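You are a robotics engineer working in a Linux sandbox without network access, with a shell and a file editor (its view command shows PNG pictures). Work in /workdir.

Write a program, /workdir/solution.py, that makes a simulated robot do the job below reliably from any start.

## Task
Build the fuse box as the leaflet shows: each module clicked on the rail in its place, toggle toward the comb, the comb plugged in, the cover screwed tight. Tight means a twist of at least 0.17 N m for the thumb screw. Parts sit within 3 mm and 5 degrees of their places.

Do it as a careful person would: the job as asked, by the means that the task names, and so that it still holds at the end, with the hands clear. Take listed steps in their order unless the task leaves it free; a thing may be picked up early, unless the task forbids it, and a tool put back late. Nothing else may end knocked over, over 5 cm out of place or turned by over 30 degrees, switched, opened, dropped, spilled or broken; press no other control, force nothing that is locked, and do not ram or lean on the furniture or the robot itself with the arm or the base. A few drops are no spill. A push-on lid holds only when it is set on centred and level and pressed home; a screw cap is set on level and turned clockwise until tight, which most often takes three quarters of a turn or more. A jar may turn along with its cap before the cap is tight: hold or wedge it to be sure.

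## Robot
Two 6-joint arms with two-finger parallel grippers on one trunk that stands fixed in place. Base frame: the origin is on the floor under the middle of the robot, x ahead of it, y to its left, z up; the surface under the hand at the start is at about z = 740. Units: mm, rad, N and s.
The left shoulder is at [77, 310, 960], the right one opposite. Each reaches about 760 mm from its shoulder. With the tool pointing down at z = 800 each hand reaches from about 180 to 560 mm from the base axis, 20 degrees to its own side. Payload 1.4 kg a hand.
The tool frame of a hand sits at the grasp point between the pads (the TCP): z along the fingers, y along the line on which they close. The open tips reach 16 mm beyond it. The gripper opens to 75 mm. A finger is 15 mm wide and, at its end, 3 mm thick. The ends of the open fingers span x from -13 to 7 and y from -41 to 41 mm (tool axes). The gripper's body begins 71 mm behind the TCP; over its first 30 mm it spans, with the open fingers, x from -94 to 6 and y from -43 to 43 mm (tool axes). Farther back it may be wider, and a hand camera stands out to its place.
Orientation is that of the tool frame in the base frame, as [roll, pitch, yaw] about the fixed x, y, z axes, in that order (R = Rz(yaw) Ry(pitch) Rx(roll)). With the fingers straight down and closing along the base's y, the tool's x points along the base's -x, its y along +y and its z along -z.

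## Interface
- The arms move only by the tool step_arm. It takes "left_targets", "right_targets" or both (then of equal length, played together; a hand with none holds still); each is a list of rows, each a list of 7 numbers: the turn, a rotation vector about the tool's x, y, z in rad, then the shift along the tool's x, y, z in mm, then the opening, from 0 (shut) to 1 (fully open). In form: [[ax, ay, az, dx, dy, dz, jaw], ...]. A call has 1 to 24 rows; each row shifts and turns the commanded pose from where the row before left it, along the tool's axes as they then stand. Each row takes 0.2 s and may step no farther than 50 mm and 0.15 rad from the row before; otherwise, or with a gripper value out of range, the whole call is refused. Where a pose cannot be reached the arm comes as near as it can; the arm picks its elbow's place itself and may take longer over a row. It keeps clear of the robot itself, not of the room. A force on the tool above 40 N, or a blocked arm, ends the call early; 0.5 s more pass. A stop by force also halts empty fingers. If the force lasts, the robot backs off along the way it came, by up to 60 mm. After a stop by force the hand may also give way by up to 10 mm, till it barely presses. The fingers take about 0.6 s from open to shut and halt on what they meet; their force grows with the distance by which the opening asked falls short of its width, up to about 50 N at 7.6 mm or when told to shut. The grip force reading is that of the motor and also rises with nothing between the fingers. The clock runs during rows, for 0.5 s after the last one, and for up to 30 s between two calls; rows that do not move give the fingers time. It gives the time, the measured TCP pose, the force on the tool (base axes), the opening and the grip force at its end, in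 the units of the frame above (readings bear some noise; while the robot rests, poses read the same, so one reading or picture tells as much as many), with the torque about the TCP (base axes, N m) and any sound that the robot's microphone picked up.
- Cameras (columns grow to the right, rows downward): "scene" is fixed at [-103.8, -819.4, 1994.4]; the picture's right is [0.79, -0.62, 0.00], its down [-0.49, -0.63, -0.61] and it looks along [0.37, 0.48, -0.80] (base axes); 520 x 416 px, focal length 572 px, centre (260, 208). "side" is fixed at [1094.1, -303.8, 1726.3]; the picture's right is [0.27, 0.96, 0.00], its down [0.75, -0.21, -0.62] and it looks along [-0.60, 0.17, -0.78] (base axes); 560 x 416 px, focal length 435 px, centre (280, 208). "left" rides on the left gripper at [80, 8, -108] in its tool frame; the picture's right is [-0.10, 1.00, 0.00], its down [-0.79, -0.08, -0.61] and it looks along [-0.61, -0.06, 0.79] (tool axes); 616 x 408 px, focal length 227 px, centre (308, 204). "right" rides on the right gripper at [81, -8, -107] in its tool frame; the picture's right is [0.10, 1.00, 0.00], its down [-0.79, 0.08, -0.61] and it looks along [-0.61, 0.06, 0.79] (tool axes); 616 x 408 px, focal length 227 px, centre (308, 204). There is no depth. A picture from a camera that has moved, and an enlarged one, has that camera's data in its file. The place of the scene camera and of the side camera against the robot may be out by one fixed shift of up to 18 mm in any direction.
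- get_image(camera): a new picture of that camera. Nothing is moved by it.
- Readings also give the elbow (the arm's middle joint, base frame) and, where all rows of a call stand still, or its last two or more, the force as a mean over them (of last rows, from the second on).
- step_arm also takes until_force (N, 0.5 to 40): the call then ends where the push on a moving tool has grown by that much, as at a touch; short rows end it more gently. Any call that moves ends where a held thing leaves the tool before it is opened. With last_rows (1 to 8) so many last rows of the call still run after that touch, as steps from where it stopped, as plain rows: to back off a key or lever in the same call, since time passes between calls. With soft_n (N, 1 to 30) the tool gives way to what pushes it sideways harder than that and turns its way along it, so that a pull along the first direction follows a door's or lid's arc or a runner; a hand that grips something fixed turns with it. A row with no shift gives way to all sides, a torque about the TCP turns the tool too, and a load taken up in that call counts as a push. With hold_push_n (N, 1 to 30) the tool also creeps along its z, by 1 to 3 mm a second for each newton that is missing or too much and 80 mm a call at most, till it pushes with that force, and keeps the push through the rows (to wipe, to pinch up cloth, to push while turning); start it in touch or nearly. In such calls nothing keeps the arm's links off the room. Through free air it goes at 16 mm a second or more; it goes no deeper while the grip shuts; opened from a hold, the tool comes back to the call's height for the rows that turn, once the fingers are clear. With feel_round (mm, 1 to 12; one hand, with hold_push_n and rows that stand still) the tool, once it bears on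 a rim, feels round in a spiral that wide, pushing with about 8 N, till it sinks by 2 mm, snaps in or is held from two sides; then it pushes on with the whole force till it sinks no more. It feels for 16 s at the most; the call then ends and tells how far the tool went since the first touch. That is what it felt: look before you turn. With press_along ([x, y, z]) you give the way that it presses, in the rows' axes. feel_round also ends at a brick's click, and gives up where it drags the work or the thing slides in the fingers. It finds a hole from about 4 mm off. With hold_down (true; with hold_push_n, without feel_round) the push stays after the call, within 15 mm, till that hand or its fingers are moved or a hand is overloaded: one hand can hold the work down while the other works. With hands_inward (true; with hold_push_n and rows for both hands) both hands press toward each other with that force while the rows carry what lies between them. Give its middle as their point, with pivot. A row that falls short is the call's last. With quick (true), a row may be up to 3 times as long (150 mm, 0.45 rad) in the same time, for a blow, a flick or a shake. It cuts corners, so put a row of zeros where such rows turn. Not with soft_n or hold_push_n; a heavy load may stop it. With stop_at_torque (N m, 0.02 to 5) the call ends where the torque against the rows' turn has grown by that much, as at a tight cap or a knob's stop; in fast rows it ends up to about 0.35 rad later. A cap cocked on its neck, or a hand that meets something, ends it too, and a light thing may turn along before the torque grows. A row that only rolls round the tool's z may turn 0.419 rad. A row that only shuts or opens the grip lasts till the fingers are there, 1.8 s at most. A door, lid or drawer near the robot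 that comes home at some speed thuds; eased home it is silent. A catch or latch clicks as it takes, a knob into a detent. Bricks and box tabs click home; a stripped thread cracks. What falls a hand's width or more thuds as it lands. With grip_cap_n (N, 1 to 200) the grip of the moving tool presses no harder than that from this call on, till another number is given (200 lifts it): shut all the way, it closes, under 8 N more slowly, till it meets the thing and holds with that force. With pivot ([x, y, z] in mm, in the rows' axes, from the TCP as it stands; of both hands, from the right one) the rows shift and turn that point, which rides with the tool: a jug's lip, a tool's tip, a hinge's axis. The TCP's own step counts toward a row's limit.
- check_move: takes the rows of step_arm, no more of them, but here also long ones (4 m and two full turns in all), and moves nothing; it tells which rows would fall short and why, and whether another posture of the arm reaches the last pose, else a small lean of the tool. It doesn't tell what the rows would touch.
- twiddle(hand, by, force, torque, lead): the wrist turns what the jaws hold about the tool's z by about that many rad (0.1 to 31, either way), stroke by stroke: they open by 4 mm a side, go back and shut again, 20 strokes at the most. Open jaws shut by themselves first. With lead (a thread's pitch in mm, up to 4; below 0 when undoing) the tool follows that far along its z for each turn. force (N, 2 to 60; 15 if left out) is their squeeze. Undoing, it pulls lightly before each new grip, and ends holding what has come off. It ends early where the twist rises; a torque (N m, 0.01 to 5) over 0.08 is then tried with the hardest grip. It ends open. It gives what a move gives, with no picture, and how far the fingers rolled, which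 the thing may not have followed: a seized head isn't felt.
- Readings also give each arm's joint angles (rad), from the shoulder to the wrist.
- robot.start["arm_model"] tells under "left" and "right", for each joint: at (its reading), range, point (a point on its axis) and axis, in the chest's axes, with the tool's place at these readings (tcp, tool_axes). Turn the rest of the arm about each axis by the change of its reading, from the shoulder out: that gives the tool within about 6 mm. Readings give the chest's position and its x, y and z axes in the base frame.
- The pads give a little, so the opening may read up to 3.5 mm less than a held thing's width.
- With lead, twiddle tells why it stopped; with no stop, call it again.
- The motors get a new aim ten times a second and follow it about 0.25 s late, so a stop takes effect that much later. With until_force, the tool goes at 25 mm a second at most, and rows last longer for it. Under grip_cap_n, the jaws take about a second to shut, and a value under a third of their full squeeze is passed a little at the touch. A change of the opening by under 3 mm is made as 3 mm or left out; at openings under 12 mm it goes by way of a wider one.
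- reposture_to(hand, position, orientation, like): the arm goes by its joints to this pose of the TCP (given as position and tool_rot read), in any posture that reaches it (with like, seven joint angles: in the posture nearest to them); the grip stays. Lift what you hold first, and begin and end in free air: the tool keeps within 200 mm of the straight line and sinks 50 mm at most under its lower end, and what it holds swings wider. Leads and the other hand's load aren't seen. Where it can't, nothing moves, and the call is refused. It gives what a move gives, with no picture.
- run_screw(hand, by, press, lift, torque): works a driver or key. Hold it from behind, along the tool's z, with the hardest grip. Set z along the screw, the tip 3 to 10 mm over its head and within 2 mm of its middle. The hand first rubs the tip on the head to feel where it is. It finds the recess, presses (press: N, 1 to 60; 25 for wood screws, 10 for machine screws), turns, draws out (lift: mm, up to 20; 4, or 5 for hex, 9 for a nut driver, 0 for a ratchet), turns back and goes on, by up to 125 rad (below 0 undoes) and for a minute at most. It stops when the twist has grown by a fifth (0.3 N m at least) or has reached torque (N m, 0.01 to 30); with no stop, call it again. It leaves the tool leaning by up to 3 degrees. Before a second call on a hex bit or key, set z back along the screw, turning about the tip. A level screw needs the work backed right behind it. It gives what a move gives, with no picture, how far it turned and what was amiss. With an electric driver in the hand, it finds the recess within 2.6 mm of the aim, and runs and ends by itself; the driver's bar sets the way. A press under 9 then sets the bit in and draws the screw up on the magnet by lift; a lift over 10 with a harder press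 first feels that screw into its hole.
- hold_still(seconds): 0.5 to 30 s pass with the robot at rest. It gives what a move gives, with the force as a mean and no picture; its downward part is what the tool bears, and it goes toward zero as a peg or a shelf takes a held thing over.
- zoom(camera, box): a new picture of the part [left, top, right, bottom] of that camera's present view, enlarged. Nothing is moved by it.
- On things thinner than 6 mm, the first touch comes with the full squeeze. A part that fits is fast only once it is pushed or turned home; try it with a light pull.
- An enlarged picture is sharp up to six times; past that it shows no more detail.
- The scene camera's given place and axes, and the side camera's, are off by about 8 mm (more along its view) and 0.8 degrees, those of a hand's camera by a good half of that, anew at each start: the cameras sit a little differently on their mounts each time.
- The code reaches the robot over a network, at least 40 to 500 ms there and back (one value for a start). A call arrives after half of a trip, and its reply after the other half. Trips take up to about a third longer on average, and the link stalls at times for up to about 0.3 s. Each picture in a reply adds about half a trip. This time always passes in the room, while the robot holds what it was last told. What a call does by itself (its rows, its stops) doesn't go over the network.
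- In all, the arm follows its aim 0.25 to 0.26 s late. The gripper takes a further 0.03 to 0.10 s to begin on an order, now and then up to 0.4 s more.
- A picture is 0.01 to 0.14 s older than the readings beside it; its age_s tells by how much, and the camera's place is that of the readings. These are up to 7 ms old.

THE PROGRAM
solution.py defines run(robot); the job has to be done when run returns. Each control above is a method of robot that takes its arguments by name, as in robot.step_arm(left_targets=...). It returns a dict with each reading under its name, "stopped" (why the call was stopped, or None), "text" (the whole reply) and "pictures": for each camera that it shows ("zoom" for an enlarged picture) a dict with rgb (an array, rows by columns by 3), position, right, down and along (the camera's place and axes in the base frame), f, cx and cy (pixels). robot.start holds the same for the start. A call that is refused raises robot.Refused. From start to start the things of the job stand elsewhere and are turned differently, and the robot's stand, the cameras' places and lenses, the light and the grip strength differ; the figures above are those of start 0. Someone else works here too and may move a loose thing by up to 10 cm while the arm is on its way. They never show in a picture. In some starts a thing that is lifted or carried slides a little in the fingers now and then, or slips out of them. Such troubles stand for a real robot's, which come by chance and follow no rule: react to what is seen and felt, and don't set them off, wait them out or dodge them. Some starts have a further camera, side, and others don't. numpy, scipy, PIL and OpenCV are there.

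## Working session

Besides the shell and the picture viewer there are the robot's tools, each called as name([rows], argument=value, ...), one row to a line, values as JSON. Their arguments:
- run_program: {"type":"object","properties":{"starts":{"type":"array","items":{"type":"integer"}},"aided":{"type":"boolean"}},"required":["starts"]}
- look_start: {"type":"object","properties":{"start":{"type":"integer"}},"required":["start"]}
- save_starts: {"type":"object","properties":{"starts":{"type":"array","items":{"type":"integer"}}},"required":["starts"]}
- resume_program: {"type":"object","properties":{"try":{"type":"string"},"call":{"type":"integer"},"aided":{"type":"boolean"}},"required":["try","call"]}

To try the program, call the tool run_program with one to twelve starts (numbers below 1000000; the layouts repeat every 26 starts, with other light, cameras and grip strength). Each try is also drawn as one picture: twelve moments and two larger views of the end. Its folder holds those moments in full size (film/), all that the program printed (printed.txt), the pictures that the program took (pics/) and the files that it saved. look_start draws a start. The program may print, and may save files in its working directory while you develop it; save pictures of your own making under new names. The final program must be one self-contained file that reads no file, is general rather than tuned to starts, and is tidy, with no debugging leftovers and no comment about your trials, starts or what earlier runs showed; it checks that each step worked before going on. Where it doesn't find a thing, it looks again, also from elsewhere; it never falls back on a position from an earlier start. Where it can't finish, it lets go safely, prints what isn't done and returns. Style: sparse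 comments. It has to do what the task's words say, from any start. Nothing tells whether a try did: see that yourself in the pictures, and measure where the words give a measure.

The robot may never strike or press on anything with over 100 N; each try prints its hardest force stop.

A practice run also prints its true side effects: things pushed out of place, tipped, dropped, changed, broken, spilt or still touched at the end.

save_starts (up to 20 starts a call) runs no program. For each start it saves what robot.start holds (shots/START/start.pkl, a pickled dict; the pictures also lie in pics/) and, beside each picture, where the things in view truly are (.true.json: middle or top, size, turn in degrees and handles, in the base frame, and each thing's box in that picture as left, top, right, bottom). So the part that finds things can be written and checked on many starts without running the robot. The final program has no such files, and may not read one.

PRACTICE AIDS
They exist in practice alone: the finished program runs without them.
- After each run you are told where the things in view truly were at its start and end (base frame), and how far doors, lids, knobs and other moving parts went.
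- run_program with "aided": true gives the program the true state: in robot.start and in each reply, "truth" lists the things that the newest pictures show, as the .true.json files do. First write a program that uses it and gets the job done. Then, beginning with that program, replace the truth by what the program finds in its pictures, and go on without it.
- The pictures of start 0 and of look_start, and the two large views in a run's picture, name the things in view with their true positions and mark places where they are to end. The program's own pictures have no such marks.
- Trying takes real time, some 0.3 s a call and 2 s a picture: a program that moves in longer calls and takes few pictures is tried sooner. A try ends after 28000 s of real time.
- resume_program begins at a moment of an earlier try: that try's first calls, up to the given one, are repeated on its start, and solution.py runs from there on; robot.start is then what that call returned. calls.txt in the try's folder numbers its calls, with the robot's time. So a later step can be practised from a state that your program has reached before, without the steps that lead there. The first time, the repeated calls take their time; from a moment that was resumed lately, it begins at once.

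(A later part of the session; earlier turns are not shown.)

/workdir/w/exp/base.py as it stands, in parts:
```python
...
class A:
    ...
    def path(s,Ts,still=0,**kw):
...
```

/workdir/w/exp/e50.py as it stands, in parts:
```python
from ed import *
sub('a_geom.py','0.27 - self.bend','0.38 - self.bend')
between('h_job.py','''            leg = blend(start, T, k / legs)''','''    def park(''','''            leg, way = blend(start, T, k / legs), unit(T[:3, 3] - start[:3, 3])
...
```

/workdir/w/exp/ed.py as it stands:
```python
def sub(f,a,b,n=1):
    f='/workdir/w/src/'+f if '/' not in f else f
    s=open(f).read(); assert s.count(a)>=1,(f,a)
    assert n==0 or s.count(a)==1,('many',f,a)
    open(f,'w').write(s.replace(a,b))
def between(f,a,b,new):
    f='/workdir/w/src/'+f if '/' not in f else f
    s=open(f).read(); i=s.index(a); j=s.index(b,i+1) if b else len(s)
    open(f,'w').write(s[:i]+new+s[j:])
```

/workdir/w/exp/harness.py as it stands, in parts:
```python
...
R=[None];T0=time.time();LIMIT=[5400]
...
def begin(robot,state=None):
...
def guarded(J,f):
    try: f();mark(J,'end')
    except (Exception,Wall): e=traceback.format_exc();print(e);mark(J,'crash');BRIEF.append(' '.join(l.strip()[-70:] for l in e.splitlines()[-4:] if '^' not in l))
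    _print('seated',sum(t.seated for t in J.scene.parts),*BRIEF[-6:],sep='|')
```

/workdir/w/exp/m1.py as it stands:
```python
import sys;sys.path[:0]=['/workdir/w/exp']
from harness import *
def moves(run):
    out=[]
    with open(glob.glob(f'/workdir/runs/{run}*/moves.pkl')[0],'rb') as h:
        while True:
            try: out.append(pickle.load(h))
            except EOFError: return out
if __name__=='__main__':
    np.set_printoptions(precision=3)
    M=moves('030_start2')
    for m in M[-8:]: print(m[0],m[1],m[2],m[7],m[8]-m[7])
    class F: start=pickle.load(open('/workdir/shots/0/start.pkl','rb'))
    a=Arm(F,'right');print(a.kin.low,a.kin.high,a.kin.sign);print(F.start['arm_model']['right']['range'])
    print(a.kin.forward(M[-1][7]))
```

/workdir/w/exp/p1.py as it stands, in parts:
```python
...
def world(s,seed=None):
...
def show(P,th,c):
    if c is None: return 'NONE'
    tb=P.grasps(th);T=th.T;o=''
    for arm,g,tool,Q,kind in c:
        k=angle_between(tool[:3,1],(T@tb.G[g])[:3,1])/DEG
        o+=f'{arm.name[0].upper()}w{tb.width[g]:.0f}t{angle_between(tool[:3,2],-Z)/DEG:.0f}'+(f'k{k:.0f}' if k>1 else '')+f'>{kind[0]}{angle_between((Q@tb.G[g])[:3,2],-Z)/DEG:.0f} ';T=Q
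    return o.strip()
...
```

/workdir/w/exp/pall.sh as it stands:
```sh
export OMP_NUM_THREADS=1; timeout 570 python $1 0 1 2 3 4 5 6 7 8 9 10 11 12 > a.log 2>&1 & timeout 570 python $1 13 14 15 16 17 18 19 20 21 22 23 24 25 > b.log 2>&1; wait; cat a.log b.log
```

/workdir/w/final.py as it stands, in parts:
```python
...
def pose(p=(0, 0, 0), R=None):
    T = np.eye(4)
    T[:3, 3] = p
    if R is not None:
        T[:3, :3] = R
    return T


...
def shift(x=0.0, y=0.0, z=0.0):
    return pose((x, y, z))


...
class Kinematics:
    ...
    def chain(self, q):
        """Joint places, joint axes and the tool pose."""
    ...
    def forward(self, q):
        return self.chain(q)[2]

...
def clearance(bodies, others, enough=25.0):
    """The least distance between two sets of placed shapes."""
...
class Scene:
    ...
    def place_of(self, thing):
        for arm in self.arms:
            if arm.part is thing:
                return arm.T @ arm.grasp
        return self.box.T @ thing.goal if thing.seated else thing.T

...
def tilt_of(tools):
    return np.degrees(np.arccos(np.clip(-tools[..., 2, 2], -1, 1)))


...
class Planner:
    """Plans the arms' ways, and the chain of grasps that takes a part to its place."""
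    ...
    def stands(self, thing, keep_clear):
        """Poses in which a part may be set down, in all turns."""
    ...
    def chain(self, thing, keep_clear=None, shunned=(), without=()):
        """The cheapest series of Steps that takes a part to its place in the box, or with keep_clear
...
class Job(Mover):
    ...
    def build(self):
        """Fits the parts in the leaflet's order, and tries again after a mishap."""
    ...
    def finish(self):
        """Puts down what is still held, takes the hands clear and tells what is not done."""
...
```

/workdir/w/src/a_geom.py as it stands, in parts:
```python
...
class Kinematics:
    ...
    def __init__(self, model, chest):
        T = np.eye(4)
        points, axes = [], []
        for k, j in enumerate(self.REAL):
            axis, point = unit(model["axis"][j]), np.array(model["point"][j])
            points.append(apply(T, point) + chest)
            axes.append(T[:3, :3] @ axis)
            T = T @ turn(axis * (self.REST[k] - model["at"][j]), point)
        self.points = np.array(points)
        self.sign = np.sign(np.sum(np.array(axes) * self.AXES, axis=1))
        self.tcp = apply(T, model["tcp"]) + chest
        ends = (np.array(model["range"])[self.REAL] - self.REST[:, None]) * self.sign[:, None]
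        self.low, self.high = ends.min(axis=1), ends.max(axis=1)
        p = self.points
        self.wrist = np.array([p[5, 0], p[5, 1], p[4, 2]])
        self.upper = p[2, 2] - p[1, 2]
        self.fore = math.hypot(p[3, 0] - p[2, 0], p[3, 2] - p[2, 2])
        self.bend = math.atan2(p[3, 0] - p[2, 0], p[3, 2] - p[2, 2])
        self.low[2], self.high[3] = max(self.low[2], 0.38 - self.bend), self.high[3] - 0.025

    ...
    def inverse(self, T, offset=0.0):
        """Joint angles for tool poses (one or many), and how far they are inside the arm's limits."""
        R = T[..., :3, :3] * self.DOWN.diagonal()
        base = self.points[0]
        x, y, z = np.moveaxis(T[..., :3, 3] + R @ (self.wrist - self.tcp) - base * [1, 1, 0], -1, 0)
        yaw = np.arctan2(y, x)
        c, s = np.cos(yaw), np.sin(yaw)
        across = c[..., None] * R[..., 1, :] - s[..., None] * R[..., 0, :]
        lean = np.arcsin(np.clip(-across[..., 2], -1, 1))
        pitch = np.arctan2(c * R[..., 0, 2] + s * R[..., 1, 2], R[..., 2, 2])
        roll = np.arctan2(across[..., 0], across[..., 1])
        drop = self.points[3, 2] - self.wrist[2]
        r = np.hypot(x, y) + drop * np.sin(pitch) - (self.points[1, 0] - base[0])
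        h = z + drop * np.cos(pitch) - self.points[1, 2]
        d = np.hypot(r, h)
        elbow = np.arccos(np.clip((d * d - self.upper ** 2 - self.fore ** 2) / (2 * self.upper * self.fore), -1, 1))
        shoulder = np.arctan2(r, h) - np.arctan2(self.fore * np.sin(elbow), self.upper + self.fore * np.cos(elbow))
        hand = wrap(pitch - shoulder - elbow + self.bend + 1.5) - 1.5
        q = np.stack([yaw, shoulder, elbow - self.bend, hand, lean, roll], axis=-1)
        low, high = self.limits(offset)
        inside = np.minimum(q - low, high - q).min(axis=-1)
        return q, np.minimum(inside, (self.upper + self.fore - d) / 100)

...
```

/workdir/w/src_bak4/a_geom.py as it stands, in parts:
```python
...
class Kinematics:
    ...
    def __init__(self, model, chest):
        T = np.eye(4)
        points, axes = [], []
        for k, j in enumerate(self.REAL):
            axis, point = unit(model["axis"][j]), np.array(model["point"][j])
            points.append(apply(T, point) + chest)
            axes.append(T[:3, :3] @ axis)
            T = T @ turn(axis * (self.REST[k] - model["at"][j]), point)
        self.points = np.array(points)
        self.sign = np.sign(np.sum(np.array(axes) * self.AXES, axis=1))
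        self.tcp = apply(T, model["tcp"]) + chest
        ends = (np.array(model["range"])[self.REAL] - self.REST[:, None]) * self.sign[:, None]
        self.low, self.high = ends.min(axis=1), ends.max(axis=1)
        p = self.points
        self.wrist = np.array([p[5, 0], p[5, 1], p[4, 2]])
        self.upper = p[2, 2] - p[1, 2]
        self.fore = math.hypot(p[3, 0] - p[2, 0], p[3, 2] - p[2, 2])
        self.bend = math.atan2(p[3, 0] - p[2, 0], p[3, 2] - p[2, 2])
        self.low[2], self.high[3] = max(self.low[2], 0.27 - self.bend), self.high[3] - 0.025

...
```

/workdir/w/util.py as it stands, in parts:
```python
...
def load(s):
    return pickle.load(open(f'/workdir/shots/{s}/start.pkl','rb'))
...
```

```bash
cd /workdir/w/exp; cat m2.py; python m2.py 046_start25 2043 2067 | cut -c1-220; python - <<'E'
from p1 import *
S=world(0)
for a in S.arms: print(np.round(a.kin.low*1000),np.round(a.kin.high*1000),a.kin.bend,a.kin.upper,a.kin.fore)
E
```

```text
from m1 import *
np.set_printoptions(precision=3)
class F: start=pickle.load(open('/workdir/shots/0/start.pkl','rb'))
A={n:Arm(F,n) for n in('left','right')}
a,b=int(sys.argv[2]),int(sys.argv[3])
for m in moves(sys.argv[1]):
    if a<=m[0]<=b:
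        T=A[m[1]].kin.forward(m[7]);print(m[0],m[1][0],m[2],m[7],((m[8]-m[7])*1000).round(),T[:3,3].round(1),'tilt',round(tilt_of(T)),m[10].round(),m[11] or '')
2043 l trim [-0.86   0.991 -0.716 -0.351 -0.256  1.948] [-6. -7. -3.  1.  0. 14.] [ 341.6 -151.8  873.4] tilt 15 [ 1. -1. -1.] 
2044 l trim [-0.857  0.991 -0.718 -0.351 -0.246  1.946] [-2. -8. -2. -1. 16.  2.] [ 343.9 -150.4  872.8] tilt 15 [ 1. -2. -0.] 
2047 l trim [-0.855  0.991 -0.719 -0.35  -0.241  1.948] [-2. -7. -2. -1. 15. 18.] [ 345.8 -149.4  872.8] tilt 14 [-3.  2. -3.] 
2050 l dip [-0.855  0.993 -0.719 -0.351 -0.241  1.948] [ 0. 26. -3.  0. -2.  2.] [ 345.8 -149.4  872. ] tilt 14 [-0. -1.  2.] 
2051 l follow [-0.864  0.995 -0.744 -0.333 -0.227  1.953] [ -6.  24. -12.   9.  11.  15.] [ 344.4 -151.9  875.9] tilt 14 [-9. 12. -2.] 
2052 l push [-0.864  1.007 -0.744 -0.332 -0.213  1.954] [-6. 37.  2. 12. 24. 14.] [ 345.4 -149.6  869. ] tilt 13 [-7.  9.  2.] 
2053 l push [-0.864  1.008 -0.744 -0.332 -0.21   1.953] [-5. 59. 15. 14. 48. 14.] [ 345.5 -149.3  868.3] tilt 13 [-2.  3.  7.] 
2054 l press [-0.864  1.005 -0.742 -0.334 -0.218  1.953] [ -6.  15. -14.  11.   1.  14.] [ 345.1 -150.3  870. ] tilt 13 [ 9. -8.  5.] 
2057 l follow [-0.855  1.003 -0.744 -0.327 -0.236  1.953] [  8. -31. -20.  17. -20.   0.] [ 346.4 -148.6  872.6] tilt 14 [ 1. -3. -3.] 
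2060 l dip [-0.857  1.011 -0.743 -0.328 -0.236  1.953] [ 3. 23. -3.  1. -4.  1.] [ 345.  -148.6  868.3] tilt 14 [-10.  10.  -1.] 
2061 l follow [-0.857  1.007 -0.731 -0.342 -0.239  1.952] [ -1. -36.  21. -18.   0.   3.] [ 345.1 -149.4  867.5] tilt 14 [ 10. -13.   1.] 
2062 l follow [-0.857  1.002 -0.719 -0.353 -0.237  1.953] [ -0. -29.  18. -17.  19.   2.] [ 345.2 -149.5  867.2] tilt 14 [  9. -12.   2.] 
2063 l follow [-0.857  1.005 -0.718 -0.354 -0.236  1.953] [ -1.  20.  25. -25.  18.   3.] [ 345.4 -149.1  865.4] tilt 14 [ 1. -2.  5.] 
2064 l follow [-0.856  1.005 -0.702 -0.372 -0.238  1.952] [ -1.  20.  17. -16.  20.   3.] [ 345.4 -149.2  861.2] tilt 14 [ 1. -0.  2.] 
2065 l follow [-0.856  1.006 -0.699 -0.373 -0.241  1.953] [ -1.  21.  22. -23.  23.   2.] [ 344.9 -149.1  860.3] tilt 14 [ 4. -2.  5.] 
2066 l follow [-0.857  1.005 -0.698 -0.375 -0.24   1.955] [  0.  23.  27. -30.  22.   1.] [ 344.8 -149.5  860.3] tilt 14 [ 5. -5.  7.] 
2067 l push [-0.857  1.009 -0.698 -0.375 -0.237  1.954] [ -0.  51.  46. -26.  57.   1.] [ 345.  -148.9  858.5] tilt 14 [-2.  1.  9.] 
[-3019. -1536.  -951. -3107. -1536. -2059.] [2583. 2059. 1484.  -60. 1536. 2059.] 1.330756012397273 263.9657595615935 252.32477054122995
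[-2583. -1536.  -950. -3107. -1536. -2059.] [3019. 2059. 1484.  -60. 1536. 2059.] 1.3304670781255372 263.97281348135505 252.3023887846468
```

```bash
cat > /workdir/solution.py <<'E'
import sys;sys.path[:0]=['/workdir/w/exp']
from harness import *
def run(robot):
    begin(robot);J=Job(R[0])
    guarded(J,lambda:(J.build(),J.finish()))
E
cd /workdir/w/exp; bash pall.sh p1.py | cut -c1-200; df -h /workdir | tail -1; du -sh /workdir/runs
```

```text
0 comomb[Rw12t15>a45 Lw7t55>f0]3s thurew[Lw24t15>f15]6s thurew[Rw24t0>f0]5s 25
1 covver[Rw6t15>s15 Rw6t0>f0] thurew[Rw24t30>f30]4s thurew[Rw24t0>f0]5s 18
2 comomb[Rw12t0>s0 Rw12t15>a45 Lw7t55>f0] thurew[Rw24t15>f15]4s thurew[Rw24t0>f0]5s 17
3 earule[NONE] covver[Rw6t15>s15 Rw6t0>f0] thurew[Rw24t15>f15]4s thurew[Rw24t0>f0]5s 17
4 thurew[Rw24t15>f15]5s thurew[Rw24t0>f0]5s 18
5 thurew[Rw24t15>f15]4s thurew[Rw24t0>f0]5s 17
6 thurew[Rw24t0>f0]5s thurew[Rw24t0>f0]5s 18
7 comomb[Rw7t21>a58 Lw12t50>a50 Rw7t55>f0] thurew[Rw24t15>f15]4s thurew[Rw24t0>f0]5s 17
8 comomb[Rw12t0>s0 Rw12t15>a45 Lw7t55>f0] covver[Rw6t30>s30 Rw6t0>f0] thurew[Lw24t0>f0]5s thurew[Rw24t42>f0]5s 17
9 grebar[Lw28t45k12>s45 Lw28t15>a41 Rw12t55>f0] covver[Rw6t30>s30 Rw6t0>f0] thurew[Rw24t0>f0]5s thurew[Rw24t45>f45]5s 18
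10 thurew[Rw24t15>f15]4s thurew[Rw24t0>f0]5s 17
11 thurew[Lw24t15>f15]4s thurew[Rw24t0>f0]5s 17
12 comomb[Rw7t15>a58 Lw12t50>a50 Rw7t55>f0] thurew[Rw24t21>f15]4s thurew[Rw24t0>f0]5s 17
{160, 360, 524, 276, 597, 568}
13 comomb[Rw12t0>s0 Rw12t15>a45 Lw7t55>f0]4s covver[Rw6t30>s30 Rw6t0>f0] thurew[NONE]6s thurew[Rw24t0>f0]5s 25
14 covver[Rw6t0>s0 Rw6t0>f0] thurew[Rw24t15>f15]4s thurew[Rw24t0>f0]5s 18
15 blubar[NONE] comomb[Rw12t0>s0 Rw12t15>a45 Lw7t55>f0] covver[Rw6t15>s15 Rw6t0>f0] thurew[Rw24t0>f0]5s thurew[Rw24t0>f0]5s 18
16 comomb[Rw7t21k1>a58 Lw12t50>a50 Rw7t55>f0] thurew[Rw24t15>f15]5s thurew[Rw24t0>f0]5s 19
17 thurew[Rw24t15>f15]5s thurew[Rw24t15>a75 Lw24t90>f0]5s 18
18 comomb[Rw12t0>s0 Rw12t15>a45 Lw7t55>f0] thurew[Rw24t30>f30]4s thurew[Rw24t0>f0]5s 17
19 thurew[Rw24t42k2>f30]5s thurew[Rw24t36>f30]5s 17
20 comomb[Rw29t2>a49 Lw12t90>a67 Rw7t45>f0] thurew[Rw24t15>f15]4s thurew[Rw24t0>f0]5s 17
21 comomb[Rw12t15>s15 Rw12t15>a45 Lw7t55>f0] thurew[Rw24t15>f15]5s thurew[Rw24t0>f0]5s 18
22 covver[Rw6t30>s30 Rw6t0>f0] thurew[Rw24t0>f0]5s thurew[Rw24t0>f0]5s 17
23 blubar[NONE] thurew[Rw24t15>f15]5s thurew[Rw24t0>f0]5s 17
24 thurew[Rw24t15>f15]4s thurew[Rw24t0>f0]5s 17
25 thurew[Rw24t15>f15]4s thurew[Rw4t0>a38 Lw24t55>f0]5s 17
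{160, 360, 524, 276, 597, 568}
/dev/vda        252G   15G   67G  19% /
14G	/workdir/runs
```

```bash
cd /workdir/w/exp; cat > p5.py <<'E'
from p1 import *
tables={}
for s,k in ((3,2),(13,11),(15,0),(23,0)):
    S=world(s);P=Planner(S);P.tables=tables;y=S.box.T[1,3];S.box.T=pose([335,np.clip(y+100,0,30),740],rot(Z*-90*DEG))
    for th in S.parts:
        if clearance([(th.shape,th.T)],[(BOX,S.box.T)])<15: th.T=shift(*(sorted([Q[:3,3] for Q in P.stands(th,None)],key=lambda p:np.linalg.norm(p-th.middle))[0]-th.middle)[:2])@th.T
    for t in S.parts[:k]: t.seated=True
    th=S.parts[k];bl=[t for t in S.parts[k+1:]]
    print(s,th.name,th.middle,[(round(clearance([(th.shape,shift(z=1)@th.T)],[(t.shape,S.place_of(t))],60)),t.name[:9]) for t in S.things if t is not th and clearance([(th.shape,th.T)],[(t.shape,S.place_of(t))],60)<60])
    print('  without',show(P,th,P.chain(th,without=bl)))
    P.bold=True;print('  bold',show(P,th,P.chain(th)))
    P.bold=False
    for a in S.arms: a.kin.low[2]-=0.11
    print('  old limit',show(P,th,P.chain(th)))
E
python p5.py
```

```text
3 earth leakage module [737. 347. 758.] [(37, 'breaker b')]
  without Lw45t45>s45 Lw45t0>f0
  bold NONE
  old limit NONE
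13 thumb screw [ 746. -350.  755.] []
  without NONE
  bold NONE
  old limit Rw4t48k16>a85 Lw24t90>f0
15 blue bar [690. 145. 754.] [(14, 'breaker b'), (39, 'earth lea')]
  without Lw12t45>s45 Lw12t0>f0
  bold Lw12t36k25>s30 Lw12t0>f0
  old limit NONE
23 blue bar [655. 573. 746.] [(11, 'breaker b')]
  without Lw28t42k12>a50 Rw12t56>s30 Lw12t0>f0
  bold Lw28t36>a36 Rw12t70>f30
  old limit Lw28t34k12>a41 Rw12t56>s30 Lw12t0>f0
```

```bash
cd /workdir/runs; grep -n "thumb\|TROUBLE\|blocked" 044_start13/log.txt | cut -c1-140 | grep -v "held\|track" | head -50
```

```text
34:[85] detect thumb screw 0.44 (array([ 413.4, -519.9,  766.7]), array([-0.,  0.,  1.]))
35:[85] detect thumb screw 0.41 (array([ 736.7, -371.3,  754.7]), array([-0.,  0., -1.]))
474:[884] around thumb screw 0.0 0 0.0 [0. 0. 0.]
509:[942] chain thumb screw ['right 4.4 air', 'left 24.4 fit']
513:[957] closed thumb screw 0.0 of 4.4
514:[959] TROUBLE Trying again: the fingers missed the thumb screw.
517:[966] chain thumb screw ['right 4.4 stand', 'right 24.4 air', 'left 24.4 fit']
521:[984] closed thumb screw 3.2 of 4.4
523:[987] chain thumb screw None
524:[987] put down thumb screw [ 405.3 -241.   769.9] 48.45
525:[1009] detect thumb screw 0.35 (array([ 425.2, -239.9,  754.5]), array([-0.,  0., -1.]))
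526:[1016] detect thumb screw 0.39 (array([ 425.2, -239.9,  754.5]), array([-0.,  0., -1.]))
527:[1016] chain thumb screw ['right 24.4 air', 'left 24.4 fit']
531:[1026] closed thumb screw 23.5 of 24.4
533:[1029] chain thumb screw ['right 24.4 air', 'left 24.4 fit']
537:[1047] closed thumb screw 23.2 of 24.4
539:[1055] chain thumb screw ['left 24.4 fit']
555:[1087] inspect thumb screw 0.71 [ 0.2 -0.   4.9  0.9  2.   0.1]
573:[1199] inspect thumb screw 0.6 [-0.   0.1  0.1  0.6  0.4  0.3]
574:[1199] == STATE thumb screw t 2193.6 cpu 179.54 wall 2882.24
575:[1199] chain thumb screw ['right 24.4 fit']
580:[1212] closed thumb screw 23.5 of 24.4
582:[1215] chain thumb screw ['right 24.4 fit']
598:[1244] inspect thumb screw 0.67 [ 0.5 -0.2  3.7 -1.   2.2  0.1]
613:[1350] inspect thumb screw 0.66 [ 0.  -0.5  0.  -1.   2.4  0.3]
614:[1350] == STATE thumb screw t 2575.3 cpu 189.94 wall 3492.15
```

```bash
cd /workdir/runs; sed -n 509,524p 044_start13/log.txt | cut -c1-140; cd ../w/exp;  python m2.py 044_start13 945 959 | cut -c1-200;  python m2.py 044_start13 974 987 | cut -c1-200
```

```text
[942] chain thumb screw ['right 4.4 air', 'left 24.4 fit']
[946] track thumb screw 0.52 [ 0.4  0.3 -2.4] z 737.6
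[948] track thumb screw 0.51 [ 0.4 -0.5 -0.6] z 737.0
[956] at grasp [ 2.4 -0.3  2.6  0.2 -0.6  0.3]
[957] closed thumb screw 0.0 of 4.4
[959] TROUBLE Trying again: the fingers missed the thumb screw.
[959] == STATE trouble t 1636.2 cpu 152.48 wall 2065.56
[966] box right 0.54 off [  3.2   1.4   2.7   7.9 -12.2  -4.3]
[966] chain thumb screw ['right 4.4 stand', 'right 24.4 air', 'left 24.4 fit']
[970] track thumb screw 0.58 [10.6 -2.3 -3.1] z 736.6
[972] track thumb screw 0.55 [-0.8  0.4 -1. ] z 735.6
[983] at grasp [ 0.3 -0.1 -1.9  0.2 -0.2  0.1]
[984] closed thumb screw 3.2 of 4.4
[987] held thumb screw 0.1 0.57 [-6.9  0.1  4.1  0.3 -1.5 -0.3]
[987] chain thumb screw None
[987] put down thumb screw [ 405.3 -241.   769.9] 48.45
947 r follow [-0.056  1.178 -0.642 -1.348 -0.181 -0.703] [ -8.  27. -18.  13.  14.  11.] [ 716.7 -338.8  795.8] tilt 47 [-17.   2.   2.] 
949 r trim [-0.055  1.194 -0.645 -1.36  -0.202 -0.703] [ -1.  21.   3. -25. -19.   0.] [ 717.1 -341.6  789. ] tilt 48 [-9.  1.  4.] 
950 r trim [-0.054  1.19  -0.648 -1.374 -0.202 -0.696] [ -1. -37.   1. -17.  -0.   8.] [ 720.9 -341.   794.3] tilt 49 [ 7. -0. -3.] 
951 r follow [-0.066  1.279 -0.801 -1.301 -0.178 -0.697] [ -7.  36. -36.  23.  13.  -3.] [ 731.3 -345.6  786.9] tilt 48 [-18.   3.   2.] 
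952 r trim [-0.064  1.281 -0.804 -1.299 -0.189 -0.703] [ -2.  31.  -2.  -3. -17. -12.] [ 731.5 -346.   786.4] tilt 48 [-7.  0.  4.] 
953 r trim [-0.063  1.283 -0.806 -1.299 -0.188 -0.707] [ -1.  33.  -3.  -1.  -2. -11.] [ 731.6 -345.   785.8] tilt 48 [-2. -0.  4.] 
954 r follow [-0.066  1.358 -0.92  -1.255 -0.18  -0.697] [ -9.  38. -39.  27.  15.  10.] [ 737.4 -346.8  775.3] tilt 48 [-19.   2.   2.] 
955 r trim [-0.066  1.363 -0.937 -1.246 -0.194 -0.707] [ -1.  -4.   8.  -7. -18.  -8.] [ 738.8 -348.5  777.6] tilt 48 [11. -1. -1.] 
956 r trim [-0.064  1.359 -0.929 -1.237 -0.194 -0.698] [ -2.   5. -17.  19.  -1.   9.] [ 735.8 -347.6  775.3] tilt 47 [-10.   1.  -0.] 
957 r grip [-0.065  1.36  -0.948 -1.225 -0.189 -0.698] [-1.  4.  2.  6. -6.  9.] [ 737.9 -347.4  780.7] tilt 48 [-1.  0.  0.] 
958 r grip [-0.065  1.356 -0.942 -1.221 -0.19  -0.698] [-1.  8. -3.  3. -6.  9.] [ 736.7 -347.2  780.8] tilt 47 [-8.  1.  1.] 
959 r follow [-0.044  1.108 -0.561 -1.346 -0.204 -0.709] [  8. -43.  23. -24. -18. -12.] [ 706.3 -333.9  808.3] tilt 47 [16. -1. -2.] 
974 r trim [-0.061  1.275 -0.826 -1.276 -0.128 -0.384] [ -0.  30. -13.  14.  -2.   1.] [ 727.3 -345.6  791.1] tilt 48 [-17.   1.   2.] 
975 r trim [-0.061  1.276 -0.829 -1.287 -0.128 -0.384] [ -0.  -2.  -6. -23.  -2.   1.] [ 729.9 -345.5  793.4] tilt 49 [-7. -0. -0.] 
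976 r trim [-0.061  1.277 -0.831 -1.285 -0.127 -0.38 ] [-0. -2. -6. -5. -1. 10.] [ 730.  -345.4  793.6] tilt 49 [1. 1. 0.] 
977 r trim [-0.06   1.276 -0.832 -1.279 -0.128 -0.382] [ -1.  -0.  -7.  14.  -1. -14.] [ 729.4 -344.6  793.9] tilt 48 [-4.  1. -0.] 
978 r follow [-0.068  1.343 -0.904 -1.329 -0.112 -0.382] [ -9.  18.   2. -35.  15.  -3.] [ 744.1 -348.5  785.8] tilt 51 [-13.   2.   2.] 
979 r trim [-0.067  1.343 -0.907 -1.313 -0.121 -0.382] [ -1.  -4.  -1.  16. -19.  -2.] [ 741.8 -349.   784.7] tilt 51 [-1. -0. -1.] 
980 r trim [-0.066  1.342 -0.905 -1.304 -0.128 -0.382] [ -1.  -3.  -6.  14. -14.  -2.] [ 739.9 -349.5  783.3] tilt 50 [-6. -0. -1.] 
981 r follow [-0.07   1.411 -1.023 -1.276 -0.112 -0.382] [ -9.  31. -21.  14.  17.  -2.] [ 749.4 -350.6  781. ] tilt 51 [-18.   2.   3.] 
982 r trim [-0.068  1.416 -1.025 -1.276 -0.124 -0.382] [ -3.  30.  -2.  -7. -11.  -2.] [ 749.  -351.2  778.9] tilt 51 [-10.   1.   3.] 
983 r trim [-0.068  1.415 -1.028 -1.264 -0.115 -0.382] [-1. -0. -1. 14. 17. -1.] [ 747.6 -349.3  778.6] tilt 51 [-2.  1. -0.] 
984 r grip [-0.069  1.414 -1.028 -1.269 -0.114 -0.383] [-0.  0. -1. 19. 16. -1.] [ 748.9 -349.7  780.2] tilt 51 [ 2. -0.  0.] 
985 r follow [-0.069  1.399 -1.043 -1.233 -0.117 -0.382] [ -0. -46. -11.  10.   6.  -2.] [ 748.1 -350.5  790.8] tilt 51 [-1.  1. -5.] 
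986 r follow [-0.069  1.312 -1.04  -1.175 -0.117 -0.382] [ -1. -44.  -0.   9.   3.  -1.] [ 749.3 -350.3  838. ] tilt 52 [ 6. -1. -4.] 
```

```bash
cd /workdir/w/exp; cat m1.py | head -20; cat > m5.py <<'E'
from m1 import *
import glob
np.set_printoptions(precision=3,linewidth=200)
class F: start=pickle.load(open('/workdir/shots/0/start.pkl','rb'))
A={n:Arm(F,n) for n in('left','right')}
rows=[]
for d in sorted(glob.glob('/workdir/runs/04[2-4]_start*')):
    d=d.split('/')[-1]
    try: M=list(moves(d))
    except Exception: continue
    for m in M:
        if m[8][2]<-0.88 and not m[11]:
            T=A[m[1]].kin.forward(m[8]);lag=(m[8]-m[7])*1000
            rows.append((m[8][2],d,m[0],m[1][0],m[2],lag.round(),T[:3,3].round(),round(tilt_of(T)),m[8].round(2),np.linalg.norm(T[:3,3]-[77,310*A[m[1]].sign,960]).round()))
rows.sort(key=lambda r:r[0]);print(len(rows))
q=np.array([r[0] for r in rows]);bad=np.array([np.abs(r[5]).max()>60 for r in rows])
for lo in np.arange(-1.1,-.88,.02): k=(q>=lo)&(q<lo+.02);print(round(lo,2),k.sum(),bad[k].sum())
for r,b in zip(rows,bad):
    if b: print(*r[1:])
E
python m5.py | cut -c1-200 | head -50
```

```text
import sys;sys.path[:0]=['/workdir/w/exp']
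from harness import *
def moves(run):
    out=[]
    with open(glob.glob(f'/workdir/runs/{run}*/moves.pkl')[0],'rb') as h:
        while True:
            try: out.append(pickle.load(h))
            except EOFError: return out
if __name__=='__main__':
    np.set_printoptions(precision=3)
    M=moves('030_start2')
    for m in M[-8:]: print(m[0],m[1],m[2],m[7],m[8]-m[7])
    class F: start=pickle.load(open('/workdir/shots/0/start.pkl','rb'))
    a=Arm(F,'right');print(a.kin.low,a.kin.high,a.kin.sign);print(F.start['arm_model']['right']['range'])
    print(a.kin.forward(M[-1][7]))
897
-1.1 0 0
-1.08 0 0
-1.06 36 5
-1.04 50 6
-1.02 48 4
-1.0 55 2
-0.98 62 4
-0.96 168 19
-0.94 159 16
-0.92 146 17
-0.9 173 2
-0.88 0 0
044_start26 934 r follow [ -2. -61.  -4. -12.  -8.   2.] [ 541. -545.  925.] 7 [-0.39  1.04 -1.06 -0.1  -0.02  1.98] 521.0
044_start4 1281 r follow [  1. -70.  17.  -9.   0.   1.] [ 557. -511.  925.] 22 [-0.4   1.02 -1.05 -0.34  0.12  0.52] 522.0
044_start24 827 r follow [ -2.  18.  -2.  88. -12.  16.] [ 588. -355.  910.] 7 [-0.01  1.06 -1.05 -0.13 -0.05  1.67] 516.0
044_start18 251 l follow [  2. -61.  25. -15.  -6.   3.] [670. 488. 864.] 27 [ 0.36  1.21 -1.05 -0.63  0.    1.82] 626.0
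044_start4 857 l follow [  5.   5.   2. 150. -13. -14.] [585. 243. 899.] 20 [-0.09  1.06 -1.04 -0.17 -0.31 -1.47] 516.0
044_start4 726 l follow [-11.  28. -26. 110.   4.  15.] [583. 258. 856.] 5 [-0.15  1.16 -1.04 -0.19 -0.03 -1.42] 520.0
044_start4 729 l follow [-1. 30.  8. 94. -3.  3.] [583. 263. 831.] 4 [-0.14  1.2  -1.04 -0.21 -0.04 -1.43] 524.0
044_start24 167 l follow [  8.  43. -64.  45.  -0.  12.] [542. 138. 838.] 2 [-0.42  1.19 -1.03 -0.12  0.01 -1.55] 510.0
044_start13 864 r follow [  1. -67.   3. -15. -54.   3.] [ 583. -542.  925.] 34 [-0.22  1.12 -1.03 -0.3  -0.55  1.94] 557.0
044_start4 740 l follow [  2.   1.  -3. 120. -12. -12.] [588. 293. 897.] 19 [ 0.    1.06 -1.03 -0.16 -0.31 -1.57] 515.0
044_start8 617 l follow [-1. -4. 19. 84.  6. -3.] [583. 371. 895.] 6 [ 0.06  1.07 -1.03 -0.15 -0.02 -1.6 ] 513.0
044_start4 871 l follow [  0. -23. -32.  77.   1.  -1.] [580. 220. 917.] 20 [-0.14  1.01 -1.02 -0.17 -0.3  -1.42] 512.0
044_start4 723 l follow [  4.  19. -12. 134.   1.  -8.] [579. 274. 899.] 7 [-0.12  1.06 -1.01 -0.15 -0.04 -1.44] 507.0
043_start18 293 l grip [  2. -12.  67. -31.  -1.  -1.] [668. 489. 800.] 24 [ 0.37  1.31 -1.01 -0.72  0.01  1.82] 638.0
044_start4 743 l follow [-11.  -4.  54.  90.  -3.  12.] [587. 274. 845.] 16 [-0.04  1.15 -1.01 -0.22 -0.28 -1.53] 524.0
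044_start4 728 l follow [ -2.  36.   7.  61. -10.   2.] [585. 260. 836.] 5 [-0.14  1.17 -1.   -0.24 -0.05 -1.43] 526.0
044_start4 776 l follow [ -1.  21. -34. 107. -11.  -0.] [578. 271. 886.] 6 [ 0.05  1.08 -0.98 -0.15 -0.08  1.55] 508.0
044_start4 758 l follow [ 12.  23.  -8.  93. -14.  10.] [579. 275. 903.] 6 [ 0.06  1.03 -0.97 -0.16 -0.06  1.56] 506.0
042_start4 795 l follow [ -1.  20. -20.  97.   3.  13.] [328. -80. 953.] 7 [-1.    0.91 -0.96 -0.07 -0.04 -0.66] 464.0
042_start4 790 l follow [ -6.  20. -18.  90.   6.  12.] [327. -81. 954.] 8 [-1.01  0.9  -0.96 -0.07 -0.03 -0.66] 464.0
042_start4 836 l follow [ 2.  5.  5. 80.  0.  1.] [331. -84. 940.] 7 [-1.    0.93 -0.96 -0.09 -0.04 -0.67] 470.0
042_start4 892 l follow [ -7.  16. -14.  99.   2. -13.] [326. -80. 959.] 8 [-1.01  0.89 -0.96 -0.07 -0.04 -0.68] 463.0
042_start4 1024 l follow [ -3.  21. -15. 100.   6. -15.] [325. -79. 955.] 7 [-1.01  0.9  -0.96 -0.06 -0.04 -0.68] 462.0
042_start4 867 l follow [  4.  38. -43.  68.  -0.  -0.] [333. -82. 939.] 7 [-0.99  0.93 -0.96 -0.09 -0.04 -0.67] 469.0
042_start4 899 l follow [  0.  30. -22.  91.   0.  -2.] [330. -80. 929.] 5 [-1.    0.96 -0.96 -0.08 -0.04 -0.67] 465.0
042_start4 984 l follow [  4.  27. -30.  61.   0.  -9.] [335. -84. 947.] 9 [-0.99  0.92 -0.96 -0.1  -0.04 -0.68] 471.0
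042_start4 1029 l follow [ 0. 15. -5. 93.  2. -0.] [328. -80. 954.] 8 [-1.    0.9  -0.96 -0.07 -0.04 -0.67] 464.0
042_start4 913 l follow [ -4.  20. -19.  91.   6. -12.] [325. -80. 955.] 7 [-1.01  0.9  -0.95 -0.06 -0.04 -0.68] 462.0
042_start4 897 l follow [ -2.  15. -17.  88.   2.  10.] [328. -80. 957.] 8 [-1.    0.89 -0.95 -0.08 -0.04 -0.65] 464.0
042_start4 1032 l follow [ 4. 32. -9. 91.  1. -1.] [331. -77. 924.] 4 [-0.99  0.97 -0.95 -0.08 -0.04 -0.67] 464.0
042_start4 919 l follow [  2.  11. -13.  78.  13.  -1.] [333. -80. 935.] 6 [-1.    0.94 -0.95 -0.09 -0.03 -0.67] 467.0
042_start4 871 l trim [  1. -33.  57.  98.   1.  -1.] [332. -77. 945.] 7 [-0.99  0.92 -0.95 -0.08 -0.04 -0.67] 463.0
042_start4 920 l follow [  9.  12.  -3.  94.  14. -10.] [337. -73. 925.] 4 [-0.98  0.96 -0.95 -0.08 -0.02 -0.68] 464.0
042_start4 986 l follow [  4.  32. -45.  83.   1.  -2.] [331. -77. 925.] 5 [-0.99  0.96 -0.95 -0.08 -0.04 -0.67] 464.0
042_start4 1031 l follow [  8.  14. -11.  66.   1.  -1.] [337. -80. 935.] 7 [-0.98  0.94 -0.94 -0.1  -0.04 -0.67] 469.0
042_start4 978 l follow [ -3.  21. -22.  95.   3. -14.] [324. -78. 956.] 7 [-1.01  0.89 -0.94 -0.06 -0.04 -0.68] 460.0
042_start4 961 l trim [ -9.   5.  26. 100.   4.  -1.] [322. -79. 918.] 3 [-1.01  0.97 -0.94 -0.07 -0.04 -0.67] 462.0
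```

```bash
cd /workdir/w/exp; cat > e54.py <<'E'
from ed import *
sub('a_geom.py','0.38 - self.bend','0.27 - self.bend')
sub('a_geom.py','''        return q, np.minimum(inside, (self.upper + self.fore - d) / 100)''','''        stretch = np.maximum(q[..., 2] - low[2] - 0.11, -0.45 - hand)  # with the hand bent down the arm does not stretch as far
        return q, np.minimum(np.minimum(inside, stretch), (self.upper + self.fore - d) / 100)''')
E
python e54.py; bash pall.sh p1.py | grep -o "^[0-9]* \|[a-z]*\[NONE\]" | tr -d '\n'
```

```text
0 1 2 3 earule[NONE]4 5 6 7 8 9 10 11 12 13 14 15 blubar[NONE]16 17 18 19 20 21 22 23 24 25 
```

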